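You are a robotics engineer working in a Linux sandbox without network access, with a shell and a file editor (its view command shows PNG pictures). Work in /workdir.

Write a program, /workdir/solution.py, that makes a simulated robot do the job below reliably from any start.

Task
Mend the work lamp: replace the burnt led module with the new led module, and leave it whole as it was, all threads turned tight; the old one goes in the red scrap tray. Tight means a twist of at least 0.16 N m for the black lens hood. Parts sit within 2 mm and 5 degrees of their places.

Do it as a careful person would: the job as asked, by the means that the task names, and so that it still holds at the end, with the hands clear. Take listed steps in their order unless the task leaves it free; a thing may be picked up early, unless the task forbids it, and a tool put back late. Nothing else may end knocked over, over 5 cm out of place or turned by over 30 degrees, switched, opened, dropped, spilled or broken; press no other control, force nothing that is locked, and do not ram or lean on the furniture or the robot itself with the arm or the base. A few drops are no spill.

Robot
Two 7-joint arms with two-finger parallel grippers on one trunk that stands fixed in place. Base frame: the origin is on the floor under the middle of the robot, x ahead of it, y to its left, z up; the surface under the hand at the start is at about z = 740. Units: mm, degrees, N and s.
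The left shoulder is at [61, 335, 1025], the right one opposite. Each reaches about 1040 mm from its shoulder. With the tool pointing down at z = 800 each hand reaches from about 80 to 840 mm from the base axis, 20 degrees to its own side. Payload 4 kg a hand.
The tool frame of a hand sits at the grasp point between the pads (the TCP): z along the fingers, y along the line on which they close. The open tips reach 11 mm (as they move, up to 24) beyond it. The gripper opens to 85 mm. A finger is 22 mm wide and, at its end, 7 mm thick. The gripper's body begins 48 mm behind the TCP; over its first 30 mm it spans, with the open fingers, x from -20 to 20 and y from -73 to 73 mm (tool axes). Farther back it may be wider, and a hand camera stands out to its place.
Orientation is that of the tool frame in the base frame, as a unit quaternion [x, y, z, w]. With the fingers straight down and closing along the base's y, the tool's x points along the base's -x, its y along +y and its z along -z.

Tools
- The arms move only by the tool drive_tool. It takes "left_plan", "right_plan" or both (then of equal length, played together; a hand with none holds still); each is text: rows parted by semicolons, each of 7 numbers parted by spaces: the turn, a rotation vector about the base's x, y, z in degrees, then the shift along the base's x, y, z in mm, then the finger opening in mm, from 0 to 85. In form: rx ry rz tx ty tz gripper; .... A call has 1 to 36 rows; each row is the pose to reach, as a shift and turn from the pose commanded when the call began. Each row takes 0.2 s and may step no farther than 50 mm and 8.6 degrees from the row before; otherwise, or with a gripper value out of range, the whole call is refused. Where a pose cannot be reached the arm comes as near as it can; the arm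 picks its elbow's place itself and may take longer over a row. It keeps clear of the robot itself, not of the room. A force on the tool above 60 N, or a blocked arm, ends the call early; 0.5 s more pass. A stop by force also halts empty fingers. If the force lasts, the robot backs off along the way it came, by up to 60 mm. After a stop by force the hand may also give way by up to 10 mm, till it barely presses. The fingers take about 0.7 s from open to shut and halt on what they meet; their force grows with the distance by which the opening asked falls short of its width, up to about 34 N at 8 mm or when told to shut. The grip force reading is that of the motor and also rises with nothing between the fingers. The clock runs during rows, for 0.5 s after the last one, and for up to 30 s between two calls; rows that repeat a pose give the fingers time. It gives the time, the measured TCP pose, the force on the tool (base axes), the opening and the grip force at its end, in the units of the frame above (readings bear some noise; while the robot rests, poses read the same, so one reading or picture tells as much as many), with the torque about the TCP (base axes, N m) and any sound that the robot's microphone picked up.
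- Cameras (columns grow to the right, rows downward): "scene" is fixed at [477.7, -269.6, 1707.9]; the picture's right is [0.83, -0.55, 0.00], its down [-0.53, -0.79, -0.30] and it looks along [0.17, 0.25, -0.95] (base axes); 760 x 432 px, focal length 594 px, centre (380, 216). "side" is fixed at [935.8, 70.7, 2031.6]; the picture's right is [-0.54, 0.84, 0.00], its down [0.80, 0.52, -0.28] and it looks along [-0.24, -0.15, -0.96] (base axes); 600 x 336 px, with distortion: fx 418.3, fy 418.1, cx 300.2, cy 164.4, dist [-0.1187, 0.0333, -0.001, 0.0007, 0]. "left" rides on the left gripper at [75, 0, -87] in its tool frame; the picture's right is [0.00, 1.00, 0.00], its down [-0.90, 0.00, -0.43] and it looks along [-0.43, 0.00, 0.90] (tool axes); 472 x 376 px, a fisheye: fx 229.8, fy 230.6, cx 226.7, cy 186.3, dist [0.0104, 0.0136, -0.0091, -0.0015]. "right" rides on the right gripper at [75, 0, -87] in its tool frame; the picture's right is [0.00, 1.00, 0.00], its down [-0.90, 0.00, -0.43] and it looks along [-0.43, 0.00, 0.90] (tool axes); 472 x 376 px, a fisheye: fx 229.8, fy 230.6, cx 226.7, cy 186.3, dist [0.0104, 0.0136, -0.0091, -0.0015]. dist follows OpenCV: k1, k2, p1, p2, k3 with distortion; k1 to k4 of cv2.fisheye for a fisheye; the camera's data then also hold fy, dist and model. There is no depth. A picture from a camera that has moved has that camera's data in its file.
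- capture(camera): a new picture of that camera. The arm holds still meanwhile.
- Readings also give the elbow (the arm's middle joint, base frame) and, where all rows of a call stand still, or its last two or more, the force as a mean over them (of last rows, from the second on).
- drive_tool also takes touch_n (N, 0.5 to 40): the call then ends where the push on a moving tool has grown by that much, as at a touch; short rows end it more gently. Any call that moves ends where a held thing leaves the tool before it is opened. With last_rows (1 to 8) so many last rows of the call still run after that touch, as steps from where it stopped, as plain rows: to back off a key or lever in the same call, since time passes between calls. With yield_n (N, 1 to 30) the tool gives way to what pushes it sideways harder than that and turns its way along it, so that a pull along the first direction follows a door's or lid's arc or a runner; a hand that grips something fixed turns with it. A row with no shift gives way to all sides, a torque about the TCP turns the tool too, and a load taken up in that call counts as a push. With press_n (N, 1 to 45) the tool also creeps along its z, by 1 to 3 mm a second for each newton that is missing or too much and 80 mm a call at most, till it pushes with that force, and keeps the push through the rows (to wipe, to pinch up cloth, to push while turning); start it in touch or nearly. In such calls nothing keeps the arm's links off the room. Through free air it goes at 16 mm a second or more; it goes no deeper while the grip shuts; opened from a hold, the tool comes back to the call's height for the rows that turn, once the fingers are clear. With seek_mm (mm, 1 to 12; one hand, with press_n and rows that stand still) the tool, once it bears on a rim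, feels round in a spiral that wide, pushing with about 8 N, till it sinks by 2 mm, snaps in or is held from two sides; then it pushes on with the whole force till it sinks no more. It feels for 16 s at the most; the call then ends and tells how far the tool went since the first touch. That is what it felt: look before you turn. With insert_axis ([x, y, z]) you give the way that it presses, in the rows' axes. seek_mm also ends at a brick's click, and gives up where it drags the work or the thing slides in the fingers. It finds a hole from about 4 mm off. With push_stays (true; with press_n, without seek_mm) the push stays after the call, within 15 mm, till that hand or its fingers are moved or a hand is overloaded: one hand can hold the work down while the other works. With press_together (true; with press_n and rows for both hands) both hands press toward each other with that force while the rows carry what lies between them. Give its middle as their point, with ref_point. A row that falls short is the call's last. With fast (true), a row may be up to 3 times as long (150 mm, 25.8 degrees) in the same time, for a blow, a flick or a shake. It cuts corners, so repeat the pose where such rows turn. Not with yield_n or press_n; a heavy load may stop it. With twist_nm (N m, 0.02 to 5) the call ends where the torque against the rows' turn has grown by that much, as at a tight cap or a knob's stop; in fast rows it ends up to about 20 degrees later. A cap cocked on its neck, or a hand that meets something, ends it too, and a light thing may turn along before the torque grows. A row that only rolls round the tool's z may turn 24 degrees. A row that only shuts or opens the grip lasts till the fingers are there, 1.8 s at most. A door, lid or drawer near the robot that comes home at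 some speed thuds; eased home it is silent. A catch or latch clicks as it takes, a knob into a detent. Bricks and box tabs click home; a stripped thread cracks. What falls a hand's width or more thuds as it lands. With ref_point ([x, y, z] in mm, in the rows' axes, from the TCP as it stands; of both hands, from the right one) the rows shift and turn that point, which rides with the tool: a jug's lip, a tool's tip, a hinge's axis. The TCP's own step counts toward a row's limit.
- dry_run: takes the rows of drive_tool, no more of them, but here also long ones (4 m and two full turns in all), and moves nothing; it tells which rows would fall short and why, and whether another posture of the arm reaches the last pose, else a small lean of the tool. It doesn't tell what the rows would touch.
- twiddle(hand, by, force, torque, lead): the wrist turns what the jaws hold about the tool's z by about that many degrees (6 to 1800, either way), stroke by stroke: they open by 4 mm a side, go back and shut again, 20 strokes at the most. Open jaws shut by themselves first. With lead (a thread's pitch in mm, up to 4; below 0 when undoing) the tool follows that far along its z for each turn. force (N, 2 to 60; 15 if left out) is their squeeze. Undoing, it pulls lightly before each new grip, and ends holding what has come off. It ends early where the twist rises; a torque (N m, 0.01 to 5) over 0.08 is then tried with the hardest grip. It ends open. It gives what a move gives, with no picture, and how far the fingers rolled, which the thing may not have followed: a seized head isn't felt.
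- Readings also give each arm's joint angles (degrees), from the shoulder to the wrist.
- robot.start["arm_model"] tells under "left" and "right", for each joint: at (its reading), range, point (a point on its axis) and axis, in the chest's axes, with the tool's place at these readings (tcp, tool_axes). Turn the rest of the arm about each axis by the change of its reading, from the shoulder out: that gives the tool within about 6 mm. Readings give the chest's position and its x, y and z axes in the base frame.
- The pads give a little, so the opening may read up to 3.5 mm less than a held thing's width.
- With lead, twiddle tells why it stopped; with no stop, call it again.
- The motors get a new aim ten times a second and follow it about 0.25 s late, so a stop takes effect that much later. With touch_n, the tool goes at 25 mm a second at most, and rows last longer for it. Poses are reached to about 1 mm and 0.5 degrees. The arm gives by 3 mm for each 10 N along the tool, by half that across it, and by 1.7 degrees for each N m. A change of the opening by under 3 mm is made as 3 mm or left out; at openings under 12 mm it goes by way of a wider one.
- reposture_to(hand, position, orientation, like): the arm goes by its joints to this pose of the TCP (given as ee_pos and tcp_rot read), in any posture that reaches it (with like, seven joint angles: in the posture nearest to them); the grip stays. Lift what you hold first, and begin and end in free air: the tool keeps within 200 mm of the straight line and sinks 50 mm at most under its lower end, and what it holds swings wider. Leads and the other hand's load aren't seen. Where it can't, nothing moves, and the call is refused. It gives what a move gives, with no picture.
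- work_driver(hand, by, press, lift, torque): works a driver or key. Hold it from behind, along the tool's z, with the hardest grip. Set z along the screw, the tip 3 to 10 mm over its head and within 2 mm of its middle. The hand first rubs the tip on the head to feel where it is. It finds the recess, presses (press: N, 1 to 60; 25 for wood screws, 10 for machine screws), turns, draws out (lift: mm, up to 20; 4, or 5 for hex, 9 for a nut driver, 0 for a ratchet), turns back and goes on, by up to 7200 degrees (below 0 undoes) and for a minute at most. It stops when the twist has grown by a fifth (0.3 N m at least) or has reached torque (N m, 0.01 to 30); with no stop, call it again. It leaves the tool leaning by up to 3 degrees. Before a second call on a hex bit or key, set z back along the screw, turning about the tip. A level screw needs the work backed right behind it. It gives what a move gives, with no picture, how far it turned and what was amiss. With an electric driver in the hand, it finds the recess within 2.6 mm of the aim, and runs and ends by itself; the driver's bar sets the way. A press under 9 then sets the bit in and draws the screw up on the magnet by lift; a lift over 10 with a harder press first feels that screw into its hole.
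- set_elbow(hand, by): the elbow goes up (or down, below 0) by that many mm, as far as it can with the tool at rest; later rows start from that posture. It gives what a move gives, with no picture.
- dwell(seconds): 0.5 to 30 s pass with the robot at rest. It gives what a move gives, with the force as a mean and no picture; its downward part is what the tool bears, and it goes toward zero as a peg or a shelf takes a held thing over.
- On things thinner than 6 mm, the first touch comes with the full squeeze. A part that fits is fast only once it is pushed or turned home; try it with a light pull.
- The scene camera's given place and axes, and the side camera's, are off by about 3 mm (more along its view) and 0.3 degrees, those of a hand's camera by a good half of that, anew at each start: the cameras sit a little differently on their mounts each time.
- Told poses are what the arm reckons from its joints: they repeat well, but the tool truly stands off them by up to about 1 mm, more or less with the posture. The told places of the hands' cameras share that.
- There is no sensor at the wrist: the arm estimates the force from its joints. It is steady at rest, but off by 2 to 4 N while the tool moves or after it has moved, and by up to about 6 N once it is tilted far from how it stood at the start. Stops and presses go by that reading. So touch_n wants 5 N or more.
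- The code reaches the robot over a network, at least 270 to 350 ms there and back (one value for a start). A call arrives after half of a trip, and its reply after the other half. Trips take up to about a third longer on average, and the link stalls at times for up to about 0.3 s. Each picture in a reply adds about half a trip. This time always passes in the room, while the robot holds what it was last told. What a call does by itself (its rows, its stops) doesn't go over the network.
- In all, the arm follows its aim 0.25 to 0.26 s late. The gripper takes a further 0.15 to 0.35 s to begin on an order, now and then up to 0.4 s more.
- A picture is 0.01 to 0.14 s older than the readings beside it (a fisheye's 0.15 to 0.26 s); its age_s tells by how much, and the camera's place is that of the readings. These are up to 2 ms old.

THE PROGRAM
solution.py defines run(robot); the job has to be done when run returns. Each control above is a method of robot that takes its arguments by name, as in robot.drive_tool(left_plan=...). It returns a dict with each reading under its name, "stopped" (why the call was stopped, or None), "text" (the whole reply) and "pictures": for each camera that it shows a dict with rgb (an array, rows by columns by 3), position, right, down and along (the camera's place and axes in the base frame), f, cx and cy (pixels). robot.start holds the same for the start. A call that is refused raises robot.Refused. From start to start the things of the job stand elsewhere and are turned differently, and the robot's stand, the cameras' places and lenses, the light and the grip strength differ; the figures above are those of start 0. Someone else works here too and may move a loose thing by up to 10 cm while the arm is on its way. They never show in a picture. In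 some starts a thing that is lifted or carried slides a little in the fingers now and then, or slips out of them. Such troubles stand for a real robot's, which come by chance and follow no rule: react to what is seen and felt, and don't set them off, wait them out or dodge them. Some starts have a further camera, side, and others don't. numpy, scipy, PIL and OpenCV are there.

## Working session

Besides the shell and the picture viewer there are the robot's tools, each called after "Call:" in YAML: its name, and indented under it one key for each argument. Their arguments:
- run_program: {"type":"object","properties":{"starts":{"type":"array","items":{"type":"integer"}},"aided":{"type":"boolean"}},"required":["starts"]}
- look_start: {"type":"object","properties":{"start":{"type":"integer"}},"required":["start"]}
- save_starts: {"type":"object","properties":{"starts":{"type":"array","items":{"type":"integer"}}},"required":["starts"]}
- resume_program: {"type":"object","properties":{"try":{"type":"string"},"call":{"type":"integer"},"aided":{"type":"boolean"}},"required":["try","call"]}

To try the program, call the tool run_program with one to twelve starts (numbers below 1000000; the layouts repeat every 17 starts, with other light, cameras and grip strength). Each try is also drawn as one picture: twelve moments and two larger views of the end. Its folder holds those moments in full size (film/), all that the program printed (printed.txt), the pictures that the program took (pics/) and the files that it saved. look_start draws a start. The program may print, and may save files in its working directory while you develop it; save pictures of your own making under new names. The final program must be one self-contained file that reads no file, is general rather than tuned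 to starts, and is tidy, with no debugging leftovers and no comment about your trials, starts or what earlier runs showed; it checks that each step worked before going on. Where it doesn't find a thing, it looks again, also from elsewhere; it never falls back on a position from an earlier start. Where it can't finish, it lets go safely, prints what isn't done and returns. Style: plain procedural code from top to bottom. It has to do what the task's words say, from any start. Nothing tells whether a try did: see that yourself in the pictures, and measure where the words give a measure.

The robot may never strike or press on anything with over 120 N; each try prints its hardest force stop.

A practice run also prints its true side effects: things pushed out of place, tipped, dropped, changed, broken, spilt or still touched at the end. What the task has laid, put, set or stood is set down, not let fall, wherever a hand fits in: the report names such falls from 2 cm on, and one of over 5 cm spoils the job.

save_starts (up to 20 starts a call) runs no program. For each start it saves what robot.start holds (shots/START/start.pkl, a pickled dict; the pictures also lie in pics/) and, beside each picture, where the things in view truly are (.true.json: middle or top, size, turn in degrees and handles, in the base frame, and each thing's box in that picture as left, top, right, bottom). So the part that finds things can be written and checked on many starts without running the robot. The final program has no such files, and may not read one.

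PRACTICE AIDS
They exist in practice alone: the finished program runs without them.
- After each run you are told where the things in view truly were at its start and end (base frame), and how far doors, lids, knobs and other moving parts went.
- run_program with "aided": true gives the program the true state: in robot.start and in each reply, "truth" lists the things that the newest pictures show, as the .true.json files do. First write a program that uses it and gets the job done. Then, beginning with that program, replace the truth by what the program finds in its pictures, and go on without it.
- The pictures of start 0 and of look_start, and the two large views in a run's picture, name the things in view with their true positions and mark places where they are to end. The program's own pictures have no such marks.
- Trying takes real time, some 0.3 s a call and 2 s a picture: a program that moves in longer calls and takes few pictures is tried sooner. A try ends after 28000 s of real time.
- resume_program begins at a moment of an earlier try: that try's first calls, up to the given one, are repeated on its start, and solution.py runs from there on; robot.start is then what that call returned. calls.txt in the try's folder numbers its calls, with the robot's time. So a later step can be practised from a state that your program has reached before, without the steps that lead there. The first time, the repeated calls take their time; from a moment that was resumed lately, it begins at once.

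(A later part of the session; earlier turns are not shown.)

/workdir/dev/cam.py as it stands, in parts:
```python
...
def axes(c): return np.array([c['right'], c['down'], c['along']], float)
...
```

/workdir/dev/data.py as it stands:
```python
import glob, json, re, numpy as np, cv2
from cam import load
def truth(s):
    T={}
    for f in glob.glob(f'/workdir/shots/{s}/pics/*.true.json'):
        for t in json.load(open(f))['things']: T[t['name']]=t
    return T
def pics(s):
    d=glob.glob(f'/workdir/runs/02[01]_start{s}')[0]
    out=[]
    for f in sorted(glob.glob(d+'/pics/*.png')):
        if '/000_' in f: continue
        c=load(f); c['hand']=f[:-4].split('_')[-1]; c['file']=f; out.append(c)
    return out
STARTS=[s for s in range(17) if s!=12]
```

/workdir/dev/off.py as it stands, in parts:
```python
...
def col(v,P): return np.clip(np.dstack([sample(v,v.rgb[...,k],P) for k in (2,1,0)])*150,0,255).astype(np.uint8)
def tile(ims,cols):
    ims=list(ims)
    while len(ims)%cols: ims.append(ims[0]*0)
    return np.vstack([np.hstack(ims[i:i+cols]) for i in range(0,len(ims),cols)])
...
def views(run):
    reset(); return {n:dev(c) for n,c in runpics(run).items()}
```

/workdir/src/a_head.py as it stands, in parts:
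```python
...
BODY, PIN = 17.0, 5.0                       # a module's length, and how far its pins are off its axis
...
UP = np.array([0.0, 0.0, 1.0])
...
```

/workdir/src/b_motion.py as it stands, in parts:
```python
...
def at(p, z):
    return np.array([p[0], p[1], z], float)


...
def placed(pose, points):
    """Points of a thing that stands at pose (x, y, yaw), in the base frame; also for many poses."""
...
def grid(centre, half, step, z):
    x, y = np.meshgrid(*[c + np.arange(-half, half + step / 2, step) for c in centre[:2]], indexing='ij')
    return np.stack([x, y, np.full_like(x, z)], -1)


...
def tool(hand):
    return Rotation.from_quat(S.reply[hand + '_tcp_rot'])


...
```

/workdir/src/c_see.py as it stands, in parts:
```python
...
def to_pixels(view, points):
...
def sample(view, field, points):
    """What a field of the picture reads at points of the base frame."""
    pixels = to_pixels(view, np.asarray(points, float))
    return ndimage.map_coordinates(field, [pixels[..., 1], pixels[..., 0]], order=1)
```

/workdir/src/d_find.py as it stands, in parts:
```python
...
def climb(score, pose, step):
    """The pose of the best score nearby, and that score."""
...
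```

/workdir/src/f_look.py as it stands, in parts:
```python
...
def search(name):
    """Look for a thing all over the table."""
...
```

```bash
cd /workdir && cat src/g_job.py
```

```text
# ---------------------------------------------------------------- handling

def pinch(hand, p, choices, opening, without):
    """TCP and angles at which the pads meet p, for the first choice of angles that leaves room."""
    heights = relief(without)
    for angles in choices:
        turned = attitude(*angles)
        spot = p - turned.apply(PAD * UP)
        tips = turned.apply([(x, y * (opening / 2 + 7), FINGERTIP) for x in (-11, 11) for y in (-1, 1)])
        spot[2] = max(spot[2], TABLE + 2 - tips[:, 2].min())
        if abs(angles[0] - midway(hand, p)) < 158 and fits(hand, spot, angles, heights, opening, reserve=-8):
            return spot, angles
    return None


def pick(hand, name, p, choices, opening):
    """Take a thing off the table with the pads at p."""
    found = pinch(hand, p, choices, opening, name)
    if found is None:
        raise Trouble('there is no room to take the ' + name)
    spot, angles = found
    travel(hand, at(spot, max(spot[2] + 20, TABLE + SIZE[name][2] + 32)), angles, opening)
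    confirm(hand, name)
    reach_down(hand, spot)
    grasp(hand, name)
    carry(hand, name)
    return spot


def put(hand, p, angles, pose, margin=14):
    """Lower what the hand carries till it bears, with the TCP at about p, and let go of it at that pose."""
    move(hand, p + margin * UP, angles)
    if not touch(hand, p - margin * UP, 6):
        raise Trouble('nothing takes the %s over' % S.load[hand])
    S.place[S.load[hand]] = pose
    grip(hand, min(85, width(hand) + 17))
    rise(hand)


def both_ways(hand, p, yaw):
    return sorted((wrap(yaw + k, midway(hand, p)) for k in (0, 180)), key=lambda y: abs(y - midway(hand, p)))


def shift_lamp(goal):
    """Carry the lamp to the goal, just off the table where the way is free."""
    hand = nearer_hand((S.place['lamp'] + goal) / 2)
    examine(hand, 'lamp')
    lamp = S.place['lamp']
    turn = wrap(goal[2] - lamp[2])
    way = np.linspace(lamp, at(goal, lamp[2] + turn), 8)
    free = (room(relief('lamp'), placed(way, box_rim(134, 58)[0])) > 8).all()
    lift = (6 if free else 36) * UP
    start, end = (placed(pose, (-16, 0, TABLE + 22)) for pose in (lamp, goal))
    far, turned = max((start, 0), (end, turn), key=lambda stop: apart(stop[0], SHOULDER[hand]))
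    yaws = np.array(both_ways(hand, start, lamp[2] + turn / 2)) - turn / 2
    spot = pick(hand, 'lamp', start, [(yaw, *leaning(hand, far, yaw + turned)[1:]) for yaw in yaws], 85)
    S.home.append(lamp)
    target = placed(at(end, turn), spot - at(start, 0))
    move(hand, spot + lift)
    move(hand, target + lift, S.angles[hand] + (turn, 0, 0), step=15)
    put(hand, target, None, goal, margin=6)


def ready_lamp():
    """If need be, move the lamp to where both hands can work on it."""
    hand = nearer_hand(S.place['lamp'])
    examine(hand, 'lamp')
    calibrate(hand, 'lamp')
    if not workable(S.place['lamp'], relief('lamp')):
        shift_lamp(work_pose())
        examine('right', 'lamp')
    calibrate('right', 'lamp')
    examine_socket('right')


def hold_lamp():
    """The left hand takes the lamp by its switch end."""
    if not S.holding:
        ready_lamp()
        rest('right')
        p, angles = switch_end(S.place['lamp'])
        travel('left', p + 50 * UP, angles, 85)
        confirm('left', 'lamp', 10)
        reach_down('left', p)
        grasp('left', 'lamp')
        S.holding = True
        examine('right', 'lamp')


def over_socket(z, opening=None):
    p = socket(S.place['lamp'], z)
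    travel('right', p, (midway('right', p) - 70,), opening, within=0.7)


def turn_hood(way, **options):
    """Turn the hood on (1) or off (-1); returns why the hand stopped and how far it rolled."""
    rolled = 0.0
    for _ in range(3):
        reply = call('twiddle', hand='right', by=900 * way, force=40, lead=2 * way, **options)
        take_bearings('right')
        rolled += abs(float(reply['text'].split('fingers rolled:')[1].split()[0]))
        S.opening['right'] = 0 if width('right') < 62 else 75
        if reply['stopped']:
            break
    return reply['stopped'] or '', rolled


def set_down(hand):
    """Stand or lay what the hand carries on a free spot."""
    name = S.load[hand]
    if name == 'lamp':
        return put(hand, at(tcp(hand), TABLE + 38), None, at(tcp(hand), 0))
    if hand == 'left':
        withdraw()
    near = tcp(hand) if 'module' in name else placed(S.place['lamp'], (80, -130, 0))
    spot = free_spot(name, [hand], near)
    angles = (S.angles[hand][0], 0, 0)
    if S.upright and name == 'new module':
        angles = (midway(hand, spot), -60, 0)
    p = at(spot - attitude(*angles).apply(PAD * UP), TABLE + GRIP_HEIGHT[name])
    travel(hand, at(p, TRAVEL), angles, within=4)
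    put(hand, p, angles, at(spot, 0))


def fetch(name):
    """The right hand takes up a parked part."""
    examine('right', name)
    p = at(S.place[name], TABLE + GRIP_HEIGHT[name] - PAD)
    choices = [leaning('right', p, midway('right', p) + turn) for turn in (-70, -115, -25, 20, 65)]
    pick('right', name, p, choices, SIZE[name][0] + 20)


def recover(name):
    """Find a thing that slipped out of a hand."""
    rest('left')
    rest('right')
    p = S.astray.pop(name)
    hand = nearer_hand(p)
    hover(hand, p, TRAVEL + 50)
    if name == 'lamp':
        S.place[name] = p
    examine('right', 'lamp')
    if name != 'lamp' and uppermost(examine_socket('right'), S.place['lamp']) != name:
        S.place[name] = p


def get_clear():
    """Back to a safe state: both hands empty, and every part either in the lamp or on the table."""
    for hand in ('right', 'left'):
        if not S.load[hand] and not (hand == 'left' and S.holding):
            if S.opening[hand] < width(hand) - 3:
                grip(hand, min(85, width(hand) + 16))
            rise(hand, max(TRAVEL, tcp(hand)[2] + 35 * (hand == 'right')))
    for hand in sorted(SHOULDER, key=lambda hand: bool(S.load[hand])):
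        if S.load[hand]:
            set_down(hand)
        rest(hand)


def persist(step):
    """Do a step; after a mishap, get clear and begin it again."""
    for attempt in range(4):
        try:
            if attempt:
                get_clear()
            for name in list(S.astray):
                recover(name)
            return step()
        except Trouble as trouble:
            print('Trouble: %s.' % trouble)
    raise Trouble('too many attempts')


# ---------------------------------------------------------------- the job

def take_off_hood():
    if 'hood' in S.place:
        return
    hold_lamp()
    expect_in_socket('hood')
    over_socket(LID + 75, 85)
    reach_down('right', socket(S.place['lamp'], LID + GRIP_HEIGHT['hood']))
    grasp('right', 'hood')
    if S.threaded and 'come off' not in turn_hood(-1)[0]:
        raise Trouble('the hood does not come off')
    S.threaded = False
    carry('right', 'hood')
    set_down('right')


def take_off_reflector():
    """The lens sits in the reflector's mouth, so both come out in one grip."""
    if 'reflector' in S.place:
        return
    hold_lamp()
    expect_in_socket('reflector')
    over_socket(LID + 75, 62)
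    reach_down('right', socket(S.place['lamp'], LID + GRIP_HEIGHT['reflector']))
    grasp('right', 'reflector')
    carry('right', 'reflector')
    set_down('right')


def pull_old_module():
    """The right hand holds the lamp down while the left one pulls."""
    hold_lamp()
    expect_in_socket('old module')
    lamp = S.place['lamp']
    p, angles = hood_end(lamp)
    travel('right', p + 50 * UP, angles, 85)
    reach_down('right', p)
    grasp('right', 'lamp')
    grip('left', 85)
    S.holding = False
    start, angles = switch_end(lamp)
    p = socket(lamp, LID + 22) - attitude(*angles).apply(17 * UP)
    move('left', at(start, p[2] + 25))
    move('left', p + 25 * UP, opening=36)
    reach_down('left', p)
    grasp('left', 'old module')
    drive('left', p + 28 * UP, step=3)
    if not holds('left'):
        raise Trouble('the old module did not come out')
    carry('left', 'old module')
    grip('right', 85)
    rest('right')


def scrap_old_module():
    pull_old_module()
    examine('left', 'tray')
    p = at(S.place['tray'], TABLE + 35)
    yaw = midway('left', p) - 145
    angles = np.add(leaning('left', p, yaw), (0, 10, 0))
    p -= at(attitude(*angles).apply(PAD * UP), 0)
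    travel('left', p + 35 * UP, angles)
    confirm('left', 'tray', 18)
    put('left', p, angles, at(p, 0))


def left_pinch():
    """Where and how the left hand takes the lying new module by its pin end, if it can."""
    module = S.place['new module']
    p = placed(module, (-12.5, 0, TABLE + 10))
    way = p, [(wrap(module[2], midway('left', module)), 0, 0)], 40
    return way if pinch('left', *way, 'new module') else None


def lay_module_ready():
    """Lay the new module where, and how, the left hand can take it."""
    hand = nearer_hand(S.place['new module'])
    module = S.place['new module']
    p = at(module, TABLE + 10)
    pick(hand, 'new module', p, [leaning(hand, p, yaw) for yaw in both_ways(hand, p, module[2])], 36)
    spot = free_spot('hood', ['left', 'right'], module)
    flip = S.angles[hand][0] - module[2]
    yaws = midway(hand, spot) + np.arange(-130, 131, 10)
    yaws = yaws[np.abs(wrap(yaws - flip - midway('left', spot))) < 110]
    angles = np.append(min(yaws, key=lambda yaw: abs(yaw - S.angles[hand][0])), S.angles[hand][1:])
    target = at(spot - attitude(*angles).apply(PAD * UP), S.aim[hand][0][2])
    travel(hand, at(target, TRAVEL), angles)
    put(hand, target, angles, at(spot, angles[0] - flip))


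def take_new_module():
    """The left hand picks the module up, stands it upright and passes it to the right hand."""
    S.upright = False
    examine(nearer_hand(S.place['new module']), 'new module')
    if not left_pinch():
        lay_module_ready()
    calibrate('left', 'new module')
    examine('left', 'new module')
    if not left_pinch():
        raise Trouble('the new module lies awkwardly')
    pick('left', 'new module', *left_pinch())
    meeting = meeting_place()
    travel('left', meeting, (270,), within=4)
    move('left', meeting, (270, 90), within=0.7)
    p = meeting + (0, -PAD, 37)
    # With its pins in line along the pads, the module doesn't tip over when it is pushed.
    pins = fit_pins([(look('left'), at(p, 90), p[2])])
    yaw = 90 if pins is None else wrap(90 + pins[2], 150, 180)
    travel('right', p + (0, -60, 75), (yaw,), 36)
    move('right', p + 28 * UP)
    reach_down('right', p)
    check_load('left')
    grasp('right', 'new module')
    grip('left', 85)
    carry('right', 'new module')
    S.upright = True


def measure_pins(holes):
    """Over the socket, the left camera watches the pins from below while the right hand turns."""
    p = at(holes, LID + 152)
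    travel('right', p, (180,))
    yaw = next(yaw for yaw in range(270, 360, 5) if stretch('left', p - 37 * UP, (yaw, 90)) < REACH - 50)
    spot = p - 37 * UP - PAD * unit(yaw)
    travel('left', within_reach('left', spot - 170 * unit(yaw) + 40 * UP), (yaw,), 85, within=4)
    move('left', spot - 130 * unit(yaw) + 20 * UP, (yaw, 90), within=4)
    move('left', spot)
    shots = []
    for yaw in (292, 225, 157, 90):
        move('right', p, (yaw,), within=0.7)
        shots.append((look('left'), at(tcp('right'), yaw), tcp('right')[2]))
    rest('left')
    return fit_pins(shots)


def push_down(force):
    """Push till the force is reached; the arm flexes outward, so the push leans toward the shoulder."""
    p = tcp('right')
    drive('right', p + 40 * (0.2 * unit(midway('right', p)) - UP), step=2, touch_n=force)


def push_pins_in(holes, pins, force):
    """Try where the holes were seen, then close around, till the module snaps in."""
    yaw = wrap(holes[2] - pins[2], midway('right', holes) - 55, 180)
    p = holes - placed((0, 0, yaw), at(pins, 0))
    S.snapped = False
    move('right', at(p, LID + 60), (yaw,))
    for offset in (np.zeros(3), *circle(1.1, count=4)):
        move('right', at(p + offset, LID + 49), within=0.5)
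        touch('right', at(p + offset, LID + 25), 5)
        landed = tcp('right')[2]
        push_down(force)
        if S.snapped:
            return True
        if tcp('right')[2] < landed - 3:
            raise Trouble('the new module tips in the fingers')
        rise('right', LID + 49)
    return False


def plug_in_new_module():
    ready_lamp()
    take_new_module()
    for force in (22, 30, 38):
        holes = find_holes(expect_in_socket(None), S.place['lamp'])
        pins = None if holes is None else measure_pins(holes)
        if pins is not None and push_pins_in(holes, pins, force):
            break
    else:
        raise Trouble('the pins do not enter the socket')
    grip('right', 30)
    rise('right', LID + 60)
    grip('right', 0)
    move('right', at(holes, LID + 50))
    push_down(force)
    seated = tcp('right')[2] < LID + 44.5
    rise('right')
    grip('right', 85)
    if not seated:
        raise Trouble('the new module does not sit flat')


def put_back_reflector():
    take_off_reflector()
    hold_lamp()
    expect_in_socket('new module')
    fetch('reflector')
    seat = socket(S.place['lamp'], LID + GRIP_HEIGHT['reflector'])
    over_socket(LID + 70)
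    touch('right', seat - 12 * UP, 5)
    if tcp('right')[2] > seat[2] + 4:
        press('right', 8, seek_mm=4)
    if tcp('right')[2] > seat[2] + 4:
        raise Trouble('the reflector does not sink into its seat')
    grip('right', 62)
    expect_in_socket('reflector')


def put_back_hood():
    take_off_hood()
    hold_lamp()
    expect_in_socket('reflector')
    fetch('hood')
    over_socket(LID + 85)
    touch('right', socket(S.place['lamp'], LID + 20))
    if tcp('right')[2] > LID + 33.5:
        press('right', 8, seek_mm=3)
    S.load['right'], S.threaded = None, True
    stopped, rolled = turn_hood(1, torque=0.3)
    grip('right', 85)
    rise('right')
    if 'torque' not in stopped or rolled < 800:
        raise Trouble('the hood does not come tight')


def put_back_lamp():
    rest('left')
    if S.home:
        shift_lamp(S.home[0])
    rest('left')
    rest('right')


def run(robot):
    S.robot, S.reply = robot, robot.start
    S.aim, S.angles, S.table_colour, S.place, S.astray = {}, {}, {}, {}, {}
    S.opening, S.load = {'left': 85.0, 'right': 85.0}, {'left': None, 'right': None}
    S.mount_error, S.calibrated = {'left': np.zeros(3), 'right': np.zeros(3)}, set()
    S.bare, S.home = np.zeros(AREA.shape[:2], bool), []
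    S.holding, S.upright, S.snapped, S.threaded = False, False, False, True
    for hand in ('left', 'right'):
        take_bearings(hand)
    steps = [survey, take_off_hood, take_off_reflector, scrap_old_module,
             plug_in_new_module, put_back_reflector, put_back_hood, put_back_lamp]
    try:
        while steps:
            persist(steps[0])
            steps.pop(0)
        print('The lamp is mended.')
    except (Trouble, robot.Refused) as trouble:
        print('Stopped: %s.' % trouble)
        print('Not done: %s.' % ', '.join(step.__name__.replace('_', ' ') for step in steps))
```

```bash
cd /workdir && cp -r src dev/src_ctx4 && cat dev/mk3.sh dev/log.py dev/res.py dev/r1.py dev/br.sh dev/lg.sh dev/off.py; ls runs
```

```text
#!/bin/bash
cd /workdir; cat src/[a-g]_*.py "$@" > solution.py; python -m pyflakes solution.py 2>/dev/null; python -c "import solution"; wc -l solution.py


# ================= dev logging
import functools, traceback, time as _time
np.set_printoptions(precision=1, suppress=True, linewidth=200)
_LOG = open('log.txt', 'w'); _T = {}; _D = [0]; _N = [0]
_NAMES = {'lamp': 'yellow lamp body', 'tray': 'red scrap tray', 'hood': 'black lens hood', 'reflector': 'reflector', 'new module': 'new led module', 'old module': 'burnt led module', 'lens': 'lens'}
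def _log(*a): print('%6.1f #%d' % (S.reply['clock'], _N[0]), '  '*_D[0], *a, file=_LOG, flush=True)
def _truth(r):
    for t in r.get('truth', []) or []:
        if 'centre' in t: _T[t['name']] = t
def _tr(name):
    t = _T.get(_NAMES[name]); return None if t is None else (t['centre'], t['yaw'], t['tilt'])
_R = {}
def _rel():
    for h in ('left', 'right'):
        n = getattr(S, 'load', {}).get(h)
        if not n: _R.pop(h, None); continue
        t = _T.get(_NAMES[n])
        if t is None or _NAMES[n] not in [x['name'] for x in S.reply.get('truth', [])]: continue
        v = np.append(tool(h).inv().apply(np.array(t['centre'])-tcp(h)), [wrap(t['yaw']-S.angles[h][0]), t['tilt']])
        if h not in _R or np.abs(v-_R[h])[:3].max() > 1.6 or (abs(S.angles[h][1:]).max() < 1 and max(abs(wrap(v[3]-_R[h][3], 0, 90)), abs(v[4]-_R[h][4])) > 2.5):
            _log('SLID' if h in _R and (n != 'old module' and h == 'right' or np.abs(v-_R[h])[:3].max() > 2.5) else 'held', h, n, v, 'at', tcp(h).round()); _R[h] = v
class _Robot:
    def __init__(self, r): self._r = r; self.start = r.start; self.Refused = r.Refused; _truth(r.start)
    def __getattr__(self, k):
        f = getattr(self._r, k)
        def g(**kw):
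            r = f(**kw); _N[0] += 1; _truth(r)
            if k != 'capture':
                S.reply = r; _rel()
                h = kw.get('hand') or ('left' if 'left_plan' in kw else 'right')
                ex = [l for l in r['text'].split('\n') if any(w in l for w in ('went', 'heard', 'rolled', 'stopped'))]
                if ex or 'press_n' in kw or k != 'drive_tool':
                    S.reply = r
                    _log('*', k, {a: b for a, b in kw.items() if 'plan' not in a}, h, np.array(r[h+'_ee_pos']), 'F', r[h+'_force'], 'w', r[h+'_gripper_width'], [e[:150].replace('the commanded pose', '').replace('the force on the tool changed by as much as was asked', 'TOUCH') for e in ex])
            return r
        return g
def _wrap(name, show=None):
    f = globals()[name]
    @functools.wraps(f)
    def g(*a, **k):
        short = [x if isinstance(x, (str, int, float)) else np.array(x) if isinstance(x, (np.ndarray, tuple)) else '.' for x in a]
        if not show: _log(name, *short); _D[0] += 1
        try:
            r = f(*a, **k)
        except Trouble as e:
            if not hasattr(e, 'seen'): e.seen = 1; _log('!! TROUBLE', e)
            raise
        finally:
            if not show: _D[0] -= 1
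        if show: _log(name, *short, '->', show(r, *a))
        return r
    globals()[name] = g
for _n in 'survey take_off_hood take_off_reflector pull_old_module scrap_old_module plug_in_new_module put_back_reflector put_back_hood put_back_lamp hold_lamp shift_lamp park fetch search take_new_module lay_module_ready measure_pins get_clear recover set_down push_pins_in'.split():
    if _n in globals(): _wrap(_n)
_wrap('examine', lambda r, h, n: (S.place[n], 'true', _tr(n)))
_wrap('examine_socket', lambda r, h: (socket(S.place['lamp'], 0), 'true', socket((*_tr('lamp')[0][:2], _tr('lamp')[1]), 0)))
_wrap('confirm', lambda r, h, n, *a: ('true', _tr(n)))
_wrap('calibrate', lambda r, h, n: S.mount_error[h])
_wrap('grasp', lambda r, h, n: (tcp(h), width(h), S.reply[h+'_grip_force']))
_wrap('fit_pins', lambda r, s: (len(s), r, 'true', wrap(_tr('new module')[1]-s[-1][1][2], 0, 90), _tr('new module')[2]))
_wrap('uppermost', lambda r, *a: r)
_wrap('meeting_place', lambda r, *a: r)
_wrap('find_holes', lambda r, v, l: (r, socket(l)))
_drive = drive
def drive(hand, p, angles=None, step=40.0, **o):
    r = _drive(hand, p, angles, step, **o)
    miss = np.linalg.norm(tcp(hand)-p); skew = np.degrees((tool(hand)*S.aim[hand][1].inv()).magnitude())
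    if not r and not o and (miss > 5 or skew > 3): _log('SHORT', hand, np.array(p), np.array(S.angles[hand]), 'miss %.0f skew %.0f' % (miss, skew), S.reply[hand+'_joint angles'])
    return r
_run = run
def run(robot):
    _run(_Robot(robot))
    _log('END', {n: _tr(n) for n in _NAMES}, 'cpu', _time.process_time())

def _init(robot, left=None, right=None):
    robot = _Robot(robot)
    S.robot, S.reply = robot, robot.start
    S.aim, S.angles, S.table_colour, S.place = {}, {}, {}, {}
    S.opening = {h: (85.0 if width(h) > 84 else 0.0) for h in SHOULDER}; S.load = {'left': None, 'right': None}
    S.mount_error, S.calibrated = {'left': np.zeros(3), 'right': np.zeros(3)}, set()
    S.bare, S.holding, S.home, S.upright, S.astray = np.ones(AREA.shape[:2], bool), False, [], False, {}
    S.threaded = S.snapped = False
    for h in SHOULDER:
        y, t, s = (tool(h)*DOWN.inv()).as_euler('ZYX', degrees=True); S.angles[h] = np.array([wrap(y, 160), -t, s]); take_bearings(h)
def F(h='right'): return np.array(S.reply[h+'_force'])
def tr(*names):
    S.robot.capture(camera='left'); return [(n, _tr(n)) for n in names]
def run(robot):
    _init(robot); S.angles['right'][:] = (245.6, 0, 0); rng = np.random.default_rng(0)
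    for c, yaw in (((621.6, 34.5, 0), 245.6), ((520, -160, 0), 100)):
        move('right', at(c, 870), (yaw,))
        for n, dz, gain in ((0, 2, 0), (4, 2, 1.0), (4, 2, 0.6), (6, 1, 0.7)):
            E = []
            for k in range(8):
                q = np.array(c) + rng.normal(0, 1, 3)*(1, 1, 0)
                move('right', at(q, 850 + 4 + n*dz)); aim = q.copy()
                for i in range(n):
                    aim += gain*(q - at(tcp('right'), 0)) * (i > 0)
                    drive('right', at(aim, 850 + (n-1-i)*dz))
                aim += gain*(q - at(tcp('right'), 0))
                drive('right', at(aim, 847), step=2); E.append((tcp('right') - q)[:2])
            E = np.array(E); print(n, dz, gain, 'mean', E.mean(0).round(2).tolist(), 'sd', E.std(0).round(2).tolist(), 'rms %.2f' % np.sqrt((E**2).sum(1).mean()))
#!/bin/bash
# brief log
for r in "$@"; do for d in /workdir/runs/$r*; do echo "== $(basename $d)"; /workdir/dev/lg.sh $(basename $d) | grep -e '!!' -e SLID -e SHORT -e fit_pins -e 'touch_n.: [23][0-9]' -e seek -e 'torque' -e recover -e search -e 'left the tool' -e thud -e END | sed -e "s/'heard: /'/; s/{'hand.*} right//; s/the twist at the wrist rose to the torque asked for/TORQUE/; s/it sank and bears again, or is held from two sides/sank/" | cut -c1-${W:-150}; done; done
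#!/bin/bash
# lg.sh run [from-pattern] : compact log
sed -e 's/array(//g; s/np.float64//g; s/  */ /g; s/the right tool went since the first touch/went/; s/; now lies on the row.*//; s/; is now the measured one//; s/stopped in row [0-9]* (\(left\|right\) hand)://; s/\* drive_tool //; s/\.0\([],)]\)/\1/g' /workdir/runs/$1/log.txt | awk -v p="${2:-.}" '$0~p{f=1} f' | cut -c1-230
import sys, numpy as np, cv2, glob
sys.path.insert(0,'/workdir/dev')
from data import *
for f in sorted(glob.glob('/workdir/src/[a-e]_*.py')): exec(compile(open(f).read(),f,'exec'))
np.set_printoptions(precision=2,suppress=True,linewidth=200)
CA=np.array([[0,1,0],[-0.903,0,-0.430],[-0.430,0,0.903]])
def reset():
    S.bare=np.ones(AREA.shape[:2],bool)
    S.table_colour={}; S.mount_error={'left':np.zeros(3),'right':np.zeros(3)}; S.reply={}
def dev(c):
    h=c.get('hand') or 'right'
    R=Rotation.from_matrix(np.array([c['right'],c['down'],c['along']]).T@CA)
    S.reply[h+'_tcp_rot']=R.as_quat(); S.reply[h+'_ee_pos']=c['position']-R.apply([75,0,-87.4])
    return develop(h,c)
def gray(x,lo=0,hi=1): return cv2.cvtColor(np.clip((x-lo)/(hi-lo)*255,0,255).astype(np.uint8),cv2.COLOR_GRAY2BGR)
def col(v,P): return np.clip(np.dstack([sample(v,v.rgb[...,k],P) for k in (2,1,0)])*150,0,255).astype(np.uint8)
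def tile(ims,cols):
    ims=list(ims)
    while len(ims)%cols: ims.append(ims[0]*0)
    return np.vstack([np.hstack(ims[i:i+cols]) for i in range(0,len(ims),cols)])
def runpics(run):
    """call number -> picture"""
    d=glob.glob(f'/workdir/runs/{run}*')[0]
    files=[f for f in sorted(glob.glob(d+'/pics/*.png'),key=lambda f:int(f.split('/')[-1].split('_')[0])) if '/000_' not in f]
    calls=[int(l.split()[0]) for l in open(d+'/calls.txt') if 'capture' in l]
    calls=calls[len(calls)-len(files):]
    out={}
    for n,f in zip(calls,files):
        c=load(f); c['hand']=f[:-4].split('_')[-1]; c['file']=f; out[n]=c
    return out
def views(run):
    reset(); return {n:dev(c) for n,c in runpics(run).items()}
002_start0
003_start12
004_start12
005_start12
006_start12
007_start12
008_start12
009_start12
012_start12
013_start12
014_start12
015_start12
016_start12
017_start12
018_start12
019_start12
020_start0
020_start1
020_start2
020_start3
020_start4
020_start5
020_start6
020_start7
020_start8
021_start10
021_start11
021_start13
021_start14
021_start15
021_start16
021_start9
022_start12
023_start0
023_start1
023_start2
023_start3
023_start4
023_start5
024_start1
025_start1
026_start1
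027_start5
028_start5
029_start0
029_start1
029_start4
029_start5
030_start1
031_start1
032_start1
033_start0
033_start1
033_start4
033_start5
034_start0
034_start4
034_start5
034_start7
035_start5
036_start5
```

```bash
cd /workdir && for d in runs/0[23]*; do if [ -f $d/log.txt ]; then dev/lg.sh $(basename $d) | grep -B2 -e 'left the tool' -e 'slipped out' | sed "s/^/$(basename $d) /" | cut -c1-210; fi; done | head -60
```

```text
023_start3  358.3 #132 grasp right new module -> ([540.1, -36.1, 957.6]), 19.5, 31.9)
023_start3  360.3 #133 measure_pins
023_start3  363.9 #134 {} right [540.4 -36.4 957.4] F [-0.2, -0.8, 1] w 0.0 ['heard: thud', ' the held thing left the tool']
023_start3  363.9 #134 !! TROUBLE the new module slipped out of the right hand
023_start4  239.6 #77 grasp right reflector -> ([612.6, -94.4, 818.2]), 43.9, 21.1)
023_start4  240.8 #78 park reflector 776.0
023_start4  241.7 #79 {} right [ 607.1 -103. 874.1] F [0.9, 1.5, -0.3] w 37.3 [' the held thing left the tool']
023_start4  241.7 #79 !! TROUBLE the reflector slipped out of the right hand
031_start1  192.3 #49 set_down right
031_start1  194.0 #50 held right hood [ 0.7 0.6 70.3 -10.2 0. ] at [ 572. -203. 875.]
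031_start1  194.0 #50 !! TROUBLE the hood slipped out of the right hand
034_start0  433.7 #193 held right new module [-0.4 -0.3 26.4 1. 0. ] at [ 550. -116. 912.]
034_start0  445.6 #197 SLID right new module [ -8. -11.2 153.2 -86.8 90. ] at [ 572. -134. 903.]
034_start0  445.6 #197 {} right [ 572.4 -133.5 903.1] F [-1.5, 0.9, -0.7] w 0.0 ['heard: thud', ' the held thing left the tool']
034_start0  445.6 #197 !! TROUBLE the new module slipped out of the right hand
```

```bash
cd /workdir/dev && cat > t1.py <<'E'
from off import *
ims=[]
def top(v,p,z,half=30,step=0.25):
    g=grid(p,half,step,z)[::-1,::-1]
    return col(v,g)
V=views('034_start0')
print(list(V))
for n in (185,243):
    im=V[n].picture['rgb']; c=to_pixels(V[n], V[n].position+V[n].tool.apply([-79,0,103.5])).astype(int); print(c)
    ims.append(cv2.resize(np.ascontiguousarray(im[c[1]-30:c[1]+30,c[0]-30:c[0]+30,::-1]),(241,241),interpolation=cv2.INTER_CUBIC))
for run in ('034_start4','034_start5','034_start7','033_start1'):
    W=views(run)
    for n,v in W.items():
        if v.hand=='left' and abs(v.tool.apply(UP)[2])<0.2 and abs(v.position[2]-800)<20:
            im=v.picture['rgb']; c=to_pixels(v, v.position+v.tool.apply([-79,0,103.5])).astype(int); print(run,n)
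            ims.append(cv2.resize(np.ascontiguousarray(im[c[1]-30:c[1]+30,c[0]-30:c[0]+30,::-1]),(241,241),interpolation=cv2.INTER_CUBIC))
cv2.imwrite('m.png',tile(ims,4))
E
python t1.py
```

```text
[2, 4, 6, 9, 12, 15, 20, 25, 29, 43, 48, 55, 60, 65, 86, 101, 123, 128, 137, 141, 145, 149, 162, 167, 171, 175, 185, 201, 204, 208, 212, 216, 220, 223, 226, 231, 235, 243, 255, 263, 268, 270, 273, 297, 301, 305, 308, 311, 315, 319, 324, 328, 332, 335, 338, 342, 346]
[226 234]
[226 234]
034_start5 174
033_start1 163
033_start1 166
033_start1 172
033_start1 174
```

View /workdir/dev/m.png

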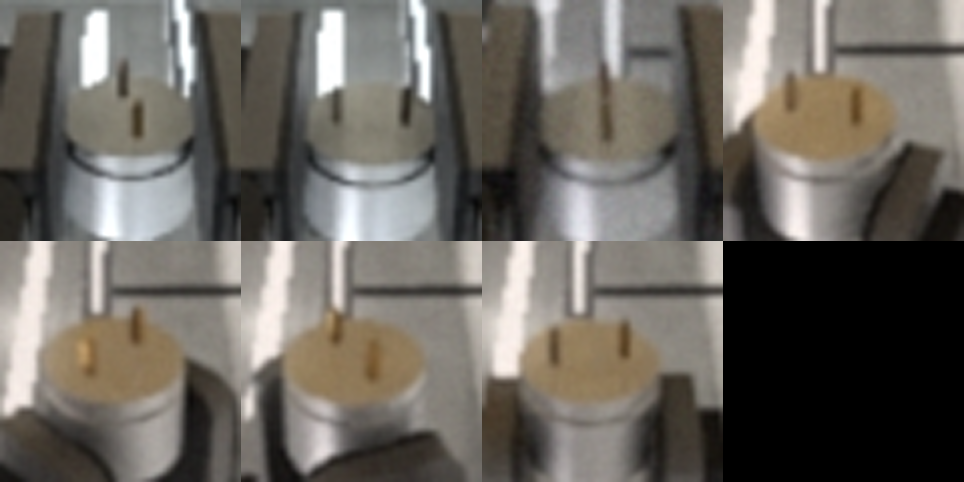

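```bash
cd /workdir/dev && cat > t2.py <<'E'
from off import *
import re,time
def fit(shots,k,ret=False):
    strokes = [(u, 0, -depth) for u in (-PIN, PIN) for depth in (-1.5, 1.2, 3.0, 4.8, 7.5)]
    weights = np.array([-1, 1, 1, 1, -1] * 2) / 6 / len(shots)
    def score(guesses):
        total = 0
        for view, pose, z in shots:
            right = view.axes[0]
            points = placed(pose, placed(guesses[..., :3], strokes))
            points += guesses[..., None, 3:4] * right + (z - guesses[..., None, 4:]) * UP
            f=view.brass-k*np.log(view.light)
            ridge = sum(k * sample(view, f, points + v * right) for k, v in ((1, 0), (-0.5, -1.7), (-0.5, 1.7)))
            total = total + ridge @ weights
        return total
    guesses = np.array(list(itertools.product(np.arange(-6, 6.1, 1), (0,), range(0, 180, 10), np.arange(-5, 5.1, 1), np.arange(24, 45, 2))), float)
    fits = [climb(score, guess, (0.4, 0.4, 4, 0.4, 0.8)) for guess in guesses[np.argsort(-score(guesses))[:3]]]
    return max(fits, key=lambda fit: fit[1])
for run in ('034_start0','034_start5','033_start1','033_start0','033_start5','029_start4'):
    V=views(run)
    L=[n for n,v in V.items() if v.hand=='left' and abs(v.tool.apply(UP)[2])<0.2]
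    log=open(f'../runs/{run}/log.txt').read()
    print(run,L,[l.split('->')[1].strip()[:70] for l in log.split('\n') if 'fit_pins' in l])
    for n in L[:5]:
        v=V[n]; t=v.position-v.tool.apply([75,0,-87.4]); p=t+v.tool.apply([0,0,16.5])+37*UP
        print('  ',n,[ (np.round(g[2]),np.round(g[4]),round(s,2)) for k in (0,0.3,0.6,1.0) for g,s in [fit([(v,at(p,90),p[2])],k)]])
E
python t2.py | sed 's/np.float64//g'
```

```text
034_start0 [185, 243, 263, 268, 270, 273] ["(1, array([  4.6,  10. , 168. ]), 'true', (-11.0), 1)", "(1, None, 'true', (1.0), 1)", "(4, array([-0.6, -0.2, 89.2]), 'true', (1.0), 1)"]
   185 [((168.0), (32.0), 0.17), ((168.0), (32.0), 0.35), ((166.0), (32.0), 0.49), ((168.0), (32.0), 0.75)]
   243 [((86.0), (30.0), 0.08), ((86.0), (32.0), 0.25), ((90.0), (32.0), 0.42), ((88.0), (31.0), 0.64)]
   263 [((112.0), (32.0), 0.27), ((114.0), (32.0), 0.4), ((114.0), (32.0), 0.53), ((114.0), (32.0), 0.69)]
   268 [((42.0), (36.0), 0.34), ((42.0), (36.0), 0.43), ((42.0), (35.0), 0.53), ((40.0), (33.0), 0.67)]
   270 [((161.0), (38.0), 0.33), ((161.0), (38.0), 0.44), ((162.0), (38.0), 0.55), ((162.0), (38.0), 0.7)]
034_start5 [174, 198, 203, 205, 211] ["(1, array([-2.6, -5.1, -3.4]), 'true', (-1.0), 2)", "(4, array([1.9, 0.5, 4.4]), 'true', (3.0), 2)"]
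   174 [((-3.0), (32.0), 0.09), ((126.0), (30.0), 0.18), ((126.0), (31.0), 0.28), ((125.0), (30.0), 0.43)]
   198 [((24.0), (36.0), 0.2), ((24.0), (39.0), 0.31), ((24.0), (36.0), 0.38), ((24.0), (36.0), 0.51)]
   203 [((140.0), (40.0), 0.19), ((140.0), (40.0), 0.24), ((134.0), (34.0), 0.3), ((134.0), (35.0), 0.41)]
   205 [((70.0), (33.0), 0.16), ((69.0), (33.0), 0.25), ((72.0), (32.0), 0.33), ((72.0), (32.0), 0.45)]
   211 [((74.0), (34.0), 0.11), ((4.0), (37.0), 0.24), ((4.0), (36.0), 0.32), ((4.0), (36.0), 0.44)]
033_start1 [163, 166, 172, 174] ['(array([-0.9, -0.2, 83.1]), ([586.0, 15.0, 886.0], -11.0, 1))']
   163 [((112.0), (35.0), 0.18), ((112.0), (36.0), 0.27), ((112.0), (36.0), 0.36), ((113.0), (36.0), 0.49)]
   166 [((152.0), (34.0), 0.17), ((152.0), (34.0), 0.22), ((150.0), (36.0), 0.27), ((130.0), (34.0), 0.38)]
   172 [((146.0), (34.0), 0.21), ((150.0), (33.0), 0.29), ((150.0), (33.0), 0.37), ((152.0), (33.0), 0.5)]
   174 [((74.0), (36.0), 0.17), ((76.0), (34.0), 0.29), ((76.0), (34.0), 0.4), ((76.0), (34.0), 0.55)]
033_start0 [] []
033_start5 [173, 175, 181, 187] ['(array([-1.2, -0. , 88.5]), ([501.0, 122.0, 886.0], 0.0, 1))']
   173 [((110.0), (34.0), 0.17), ((114.0), (34.0), 0.26), ((114.0), (36.0), 0.35), ((115.0), (36.0), 0.48)]
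   175 [((40.0), (36.0), 0.25), ((40.0), (36.0), 0.33), ((40.0), (36.0), 0.41), ((39.0), (36.0), 0.51)]
   181 [((158.0), (38.0), 0.19), ((159.0), (38.0), 0.26), ((159.0), (39.0), 0.34), ((158.0), (39.0), 0.44)]
   187 [((86.0), (34.0), 0.11), ((84.0), (34.0), 0.22), ((80.0), (35.0), 0.33), ((80.0), (35.0), 0.48)]
029_start4 [] []
```

```bash
cd /workdir/dev && cat > t2.py <<'E'
from off import *
import re,time
def fit(shots,k,play=1):
    strokes = [(u, 0, -depth) for u in (-PIN, PIN) for depth in (-1.5, 1.2, 3.0, 4.8, 7.5)]
    weights = np.kron(np.eye(2),[-1, 1, 1, 1, -1]).T / 3 / len(shots)
    fields=[view.brass-k*np.log(view.light) for view,_,_ in shots]
    def score(guesses):
        total = 0
        for (view, pose, z),f in zip(shots,fields):
            right = view.axes[0]
            points = placed(pose, placed(guesses[..., :3], strokes))
            points += guesses[..., None, 3:4] * right + (z - guesses[..., None, 4:]) * UP
            centre=sample(view,f,points)
            ridge = centre-np.maximum(*[sample(view, f, points + v * right) for v in (-1.7,1.7)]) if MAX else centre-np.mean([sample(view, f, points + v * right) for v in (-1.7,1.7)],0)
            each=ridge @ weights
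            total = total + (each.min(-1)+each.mean(-1))/2
        return total
    guesses = np.array(list(itertools.product(np.arange(-6, 6.1, 1)*play/6, (0,), range(0, 180, 10), np.arange(-5, 5.1, 1)*play/6, np.arange(24, 45, 2))), float)
    fits = [climb(score, guess, (0.4, 0.4, 4, 0.4, 0.8)) for guess in guesses[np.argsort(-score(guesses))[:3]]]
    return max(fits, key=lambda fit: fit[1])
for run in ('034_start0','034_start5','033_start1','033_start5','033_start4','029_start1','029_start5'):
    V=views(run)
    L=[n for n,v in V.items() if v.hand=='left' and abs(v.tool.apply(UP)[2])<0.2]
    log=open(f'../runs/{run}/log.txt').read()
    print(run,L,[l.split('->')[1].strip()[:70] for l in log.split('\n') if 'fit_pins' in l])
    sing=L[:len(L)%4] if '034' in run else []
    for MAX in (0,1):
      for n in sing:
        v=V[n]; t=v.position-v.tool.apply([75,0,-87.4]); p=t+v.tool.apply([0,0,16.5])+37*UP
        print('  ',MAX,n,[ (np.round(g[2]),np.round(g[4]),round(s,2)) for k in (0,0.3,0.6,1.0) for g,s in [fit([(v,at(p,90),p[2])],k,2)]])
      M=L[len(sing):][:4]
      if len(M)==4:
        v=V[M[0]]; t=v.position-v.tool.apply([75,0,-87.4]); p=t+v.tool.apply([0,0,16.5])+37*UP
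        print('  M',MAX,[ (g[:3].round(1).tolist(),round(s,2)) for k in (0,0.3,0.6) for g,s in [fit([(V[n],at(p,y),p[2]) for n,y in zip(M,(292,225,157,90))],k,6)]])
E
python t2.py | sed 's/np.float64//g'
```

```text
034_start0 [185, 243, 263, 268, 270, 273] ["(1, array([  4.6,  10. , 168. ]), 'true', (-11.0), 1)", "(1, None, 'true', (1.0), 1)", "(4, array([-0.6, -0.2, 89.2]), 'true', (1.0), 1)"]
   0 185 [((168.0), (34.0), 0.15), ((168.0), (34.0), 0.32), ((168.0), (34.0), 0.5), ((168.0), (34.0), 0.73)]
   0 243 [((86.0), (32.0), 0.07), ((86.0), (32.0), 0.22), ((86.0), (32.0), 0.38), ((86.0), (32.0), 0.59)]
  M 0 [([-0.2, -0.2, 89.7], 0.25), ([-0.3, -0.2, 91.2], 0.36), ([-0.4, -0.2, 91.6], 0.47)]
   1 185 [((168.0), (34.0), 0.16), ((170.0), (34.0), 0.33), ((170.0), (34.0), 0.51), ((170.0), (34.0), 0.76)]
   1 243 [((83.0), (32.0), 0.07), ((90.0), (32.0), 0.23), ((90.0), (32.0), 0.39), ((90.0), (32.0), 0.61)]
  M 1 [([-0.2, -0.2, 90.0], 0.24), ([-0.3, -0.2, 90.8], 0.35), ([-0.4, -0.2, 91.2], 0.45)]
034_start5 [174, 198, 203, 205, 211] ["(1, array([-2.6, -5.1, -3.4]), 'true', (-1.0), 2)", "(4, array([1.9, 0.5, 4.4]), 'true', (3.0), 2)"]
   0 174 [((-4.0), (32.0), 0.08), ((-4.0), (34.0), 0.17), ((-4.0), (34.0), 0.25), ((-4.0), (32.0), 0.37)]
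  M 0 [([1.8, 0.5, 4.4], 0.16), ([1.8, 0.5, 4.6], 0.23), ([1.8, 0.5, 4.6], 0.31)]
   1 174 [((-2.0), (32.0), 0.09), ((-2.0), (34.0), 0.18), ((-2.0), (34.0), 0.27), ((-2.0), (34.0), 0.37)]
  M 1 [([1.9, 0.4, 3.1], 0.16), ([1.8, 0.5, 3.5], 0.23), ([1.6, 0.5, 3.4], 0.31)]
033_start1 [163, 166, 172, 174] ['(array([-0.9, -0.2, 83.1]), ([586.0, 15.0, 886.0], -11.0, 1))']
  M 0 [([-1.0, -0.1, 79.8], 0.12), ([-1.3, -0.1, 82.3], 0.19), ([-1.3, -0.1, 82.4], 0.25)]
  M 1 [([-1.1, -0.0, 81.8], 0.11), ([-1.2, -0.0, 83.1], 0.17), ([-1.2, -0.1, 83.4], 0.23)]
033_start5 [173, 175, 181, 187] ['(array([-1.2, -0. , 88.5]), ([501.0, 122.0, 886.0], 0.0, 1))']
  M 0 [([-1.3, -0.0, 91.1], 0.13), ([-1.3, 0.0, 90.9], 0.2), ([-1.4, 0.1, 90.6], 0.27)]
  M 1 [([-1.2, -0.0, 89.9], 0.1), ([-1.3, 0.0, 89.8], 0.16), ([-1.3, 0.0, 89.6], 0.23)]
033_start4 [183, 185, 191, 194] ['(array([ 0.2, -0.1, 89.3]), ([563.0, 111.0, 885.0], -1.0, 1))']
  M 0 [([-0.0, -0.1, 91.0], 0.1), ([-0.2, -0.1, 90.0], 0.17), ([-0.3, -0.1, 90.1], 0.24)]
  M 1 [([0.2, -0.3, 88.5], 0.07), ([-0.0, -0.2, 87.6], 0.13), ([-0.0, -0.1, 87.9], 0.19)]
029_start1 [] []
029_start5 [] []
```

```bash
cd /workdir/dev && cat > t1.py <<'E'
from off import *
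ims=[]
def top(v,p,z,half=40,step=1/3):
    g=grid(p,half,step,z)[::-1,::-1]
    return col(v,g)
def under(v): return v.position
V=views('034_start7')
for n in (59,67): ims.append(top(V[n],V[n].position,800))
V=views('034_start0')
for n in (305,308,311): ims.append(top(V[n],V[n].position,750))
V=views('023_start3'); print(list(V)[-6:])
V=views('033_start4'); print({n:v.position.round().tolist() for n,v in V.items() if n>270})
for n in list(V)[-3:]: ims.append(top(V[n],V[n].position,790))
cv2.imwrite('m.png',tile(ims,4))
E
python t1.py; cd ..; dev/lg.sh 034_start0 | tail -12 | cut -c1-200
```

```text
[93, 97, 109, 114, 118, 122]
{281: [617.0, -103.0, 942.0], 289: [608.0, -69.0, 937.0], 293: [618.0, -101.0, 941.0], 298: [582.0, 15.0, 922.0], 306: [608.0, -70.0, 937.0], 310: [615.0, -102.0, 942.0], 318: [605.0, -71.0, 937.0], 322: [614.0, -101.0, 942.0], 327: [580.0, 13.0, 923.0], 332: [605.0, -69.0, 937.0], 336: [614.0, -102.0, 942.0], 344: [604.0, -71.0, 937.0], 348: [613.0, -102.0, 942.0], 353: [578.0, 12.0, 923.0], 358: [603.0, -69.0, 937.0], 362: [610.0, -102.0, 942.0]}
 640.5 #301 examine_socket right -> ([ 711.3, -163.3, 0. ]), 'true', [ 711.7, -161.7, 0. ]))
 640.5 #301 take_new_module
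 659.3 #319 !! TROUBLE the new module does not show clearly
 659.3 #319 get_clear
 664.9 #321 plug_in_new_module
 669.8 #324 examine right lamp -> ([ 707.7, -130.7, -82.1]), 'true', ([707, -128, 765], -82, 0))
 669.8 #324 calibrate right lamp -> [1.2 0.9 0. ]
 669.8 #324 calibrate right lamp -> [1.2 0.9 0. ]
 673.6 #328 examine_socket right -> ([ 711.8, -163.5, 0. ]), 'true', [ 711.7, -161.7, 0. ]))
 673.6 #328 take_new_module
 692.8 #346 !! TROUBLE the new module does not show clearly
 692.8 #346 END {'lamp': ([707, -128, 765], -82, 0), 'tray': ([598, 127, 754], -103, 0), 'hood': ([544, -248, 758], -21, 0), 'reflector': ([546, -370, 755], -81, 0), 'new module': ([583, -126, 750], 1
```

View /workdir/dev/m.png

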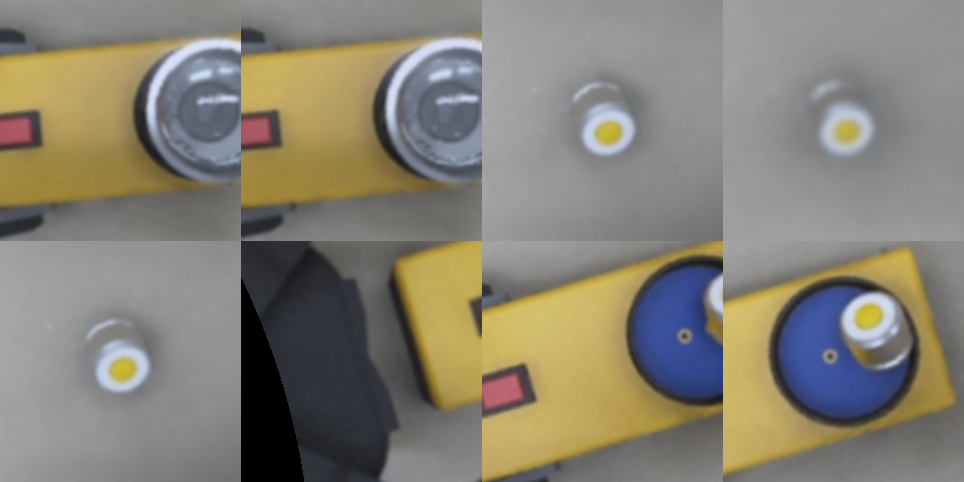

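```bash
cd /workdir/dev && cat > t1.py <<'E'
from off import *
ims=[]
def top(v,p,z,half=40,step=1/3):
    g=grid(p,half,step,z)[::-1,::-1]
    return col(v,g)
import re
for run in ('034_start7','034_start5','033_start1'):
    V=views(run)
    log=open(f'../runs/{run}/log.txt').read().split('\n')
    for i,l in enumerate(log):
        if 'uppermost' in l or 'not show clearly' in l:
            n=int(re.search(r'#(\d+)',l).group(1)); 
            if n in V and len(ims)<16: ims.append(top(V[n],V[n].position,800)); print(run,n,l.split('->')[-1][:40])
cv2.imwrite('m.png',tile(ims,4))
E
python t1.py
```

```text
034_start7 38  hood
034_start7 67  222.9 #67    !! TROUBLE the socket does
034_start7 91  260.0 #91      !! TROUBLE the socket do
034_start7 112  288.1 #112      !! TROUBLE the socket d
034_start7 133  317.3 #133      !! TROUBLE the socket d
034_start5 73  hood
034_start5 93  reflector
034_start5 111  old module
034_start5 186  None
034_start5 286  new module
034_start5 308  reflector
034_start5 312  reflector
033_start1 40  hood
033_start1 57  reflector
033_start1 73  old module
033_start1 181  None
```

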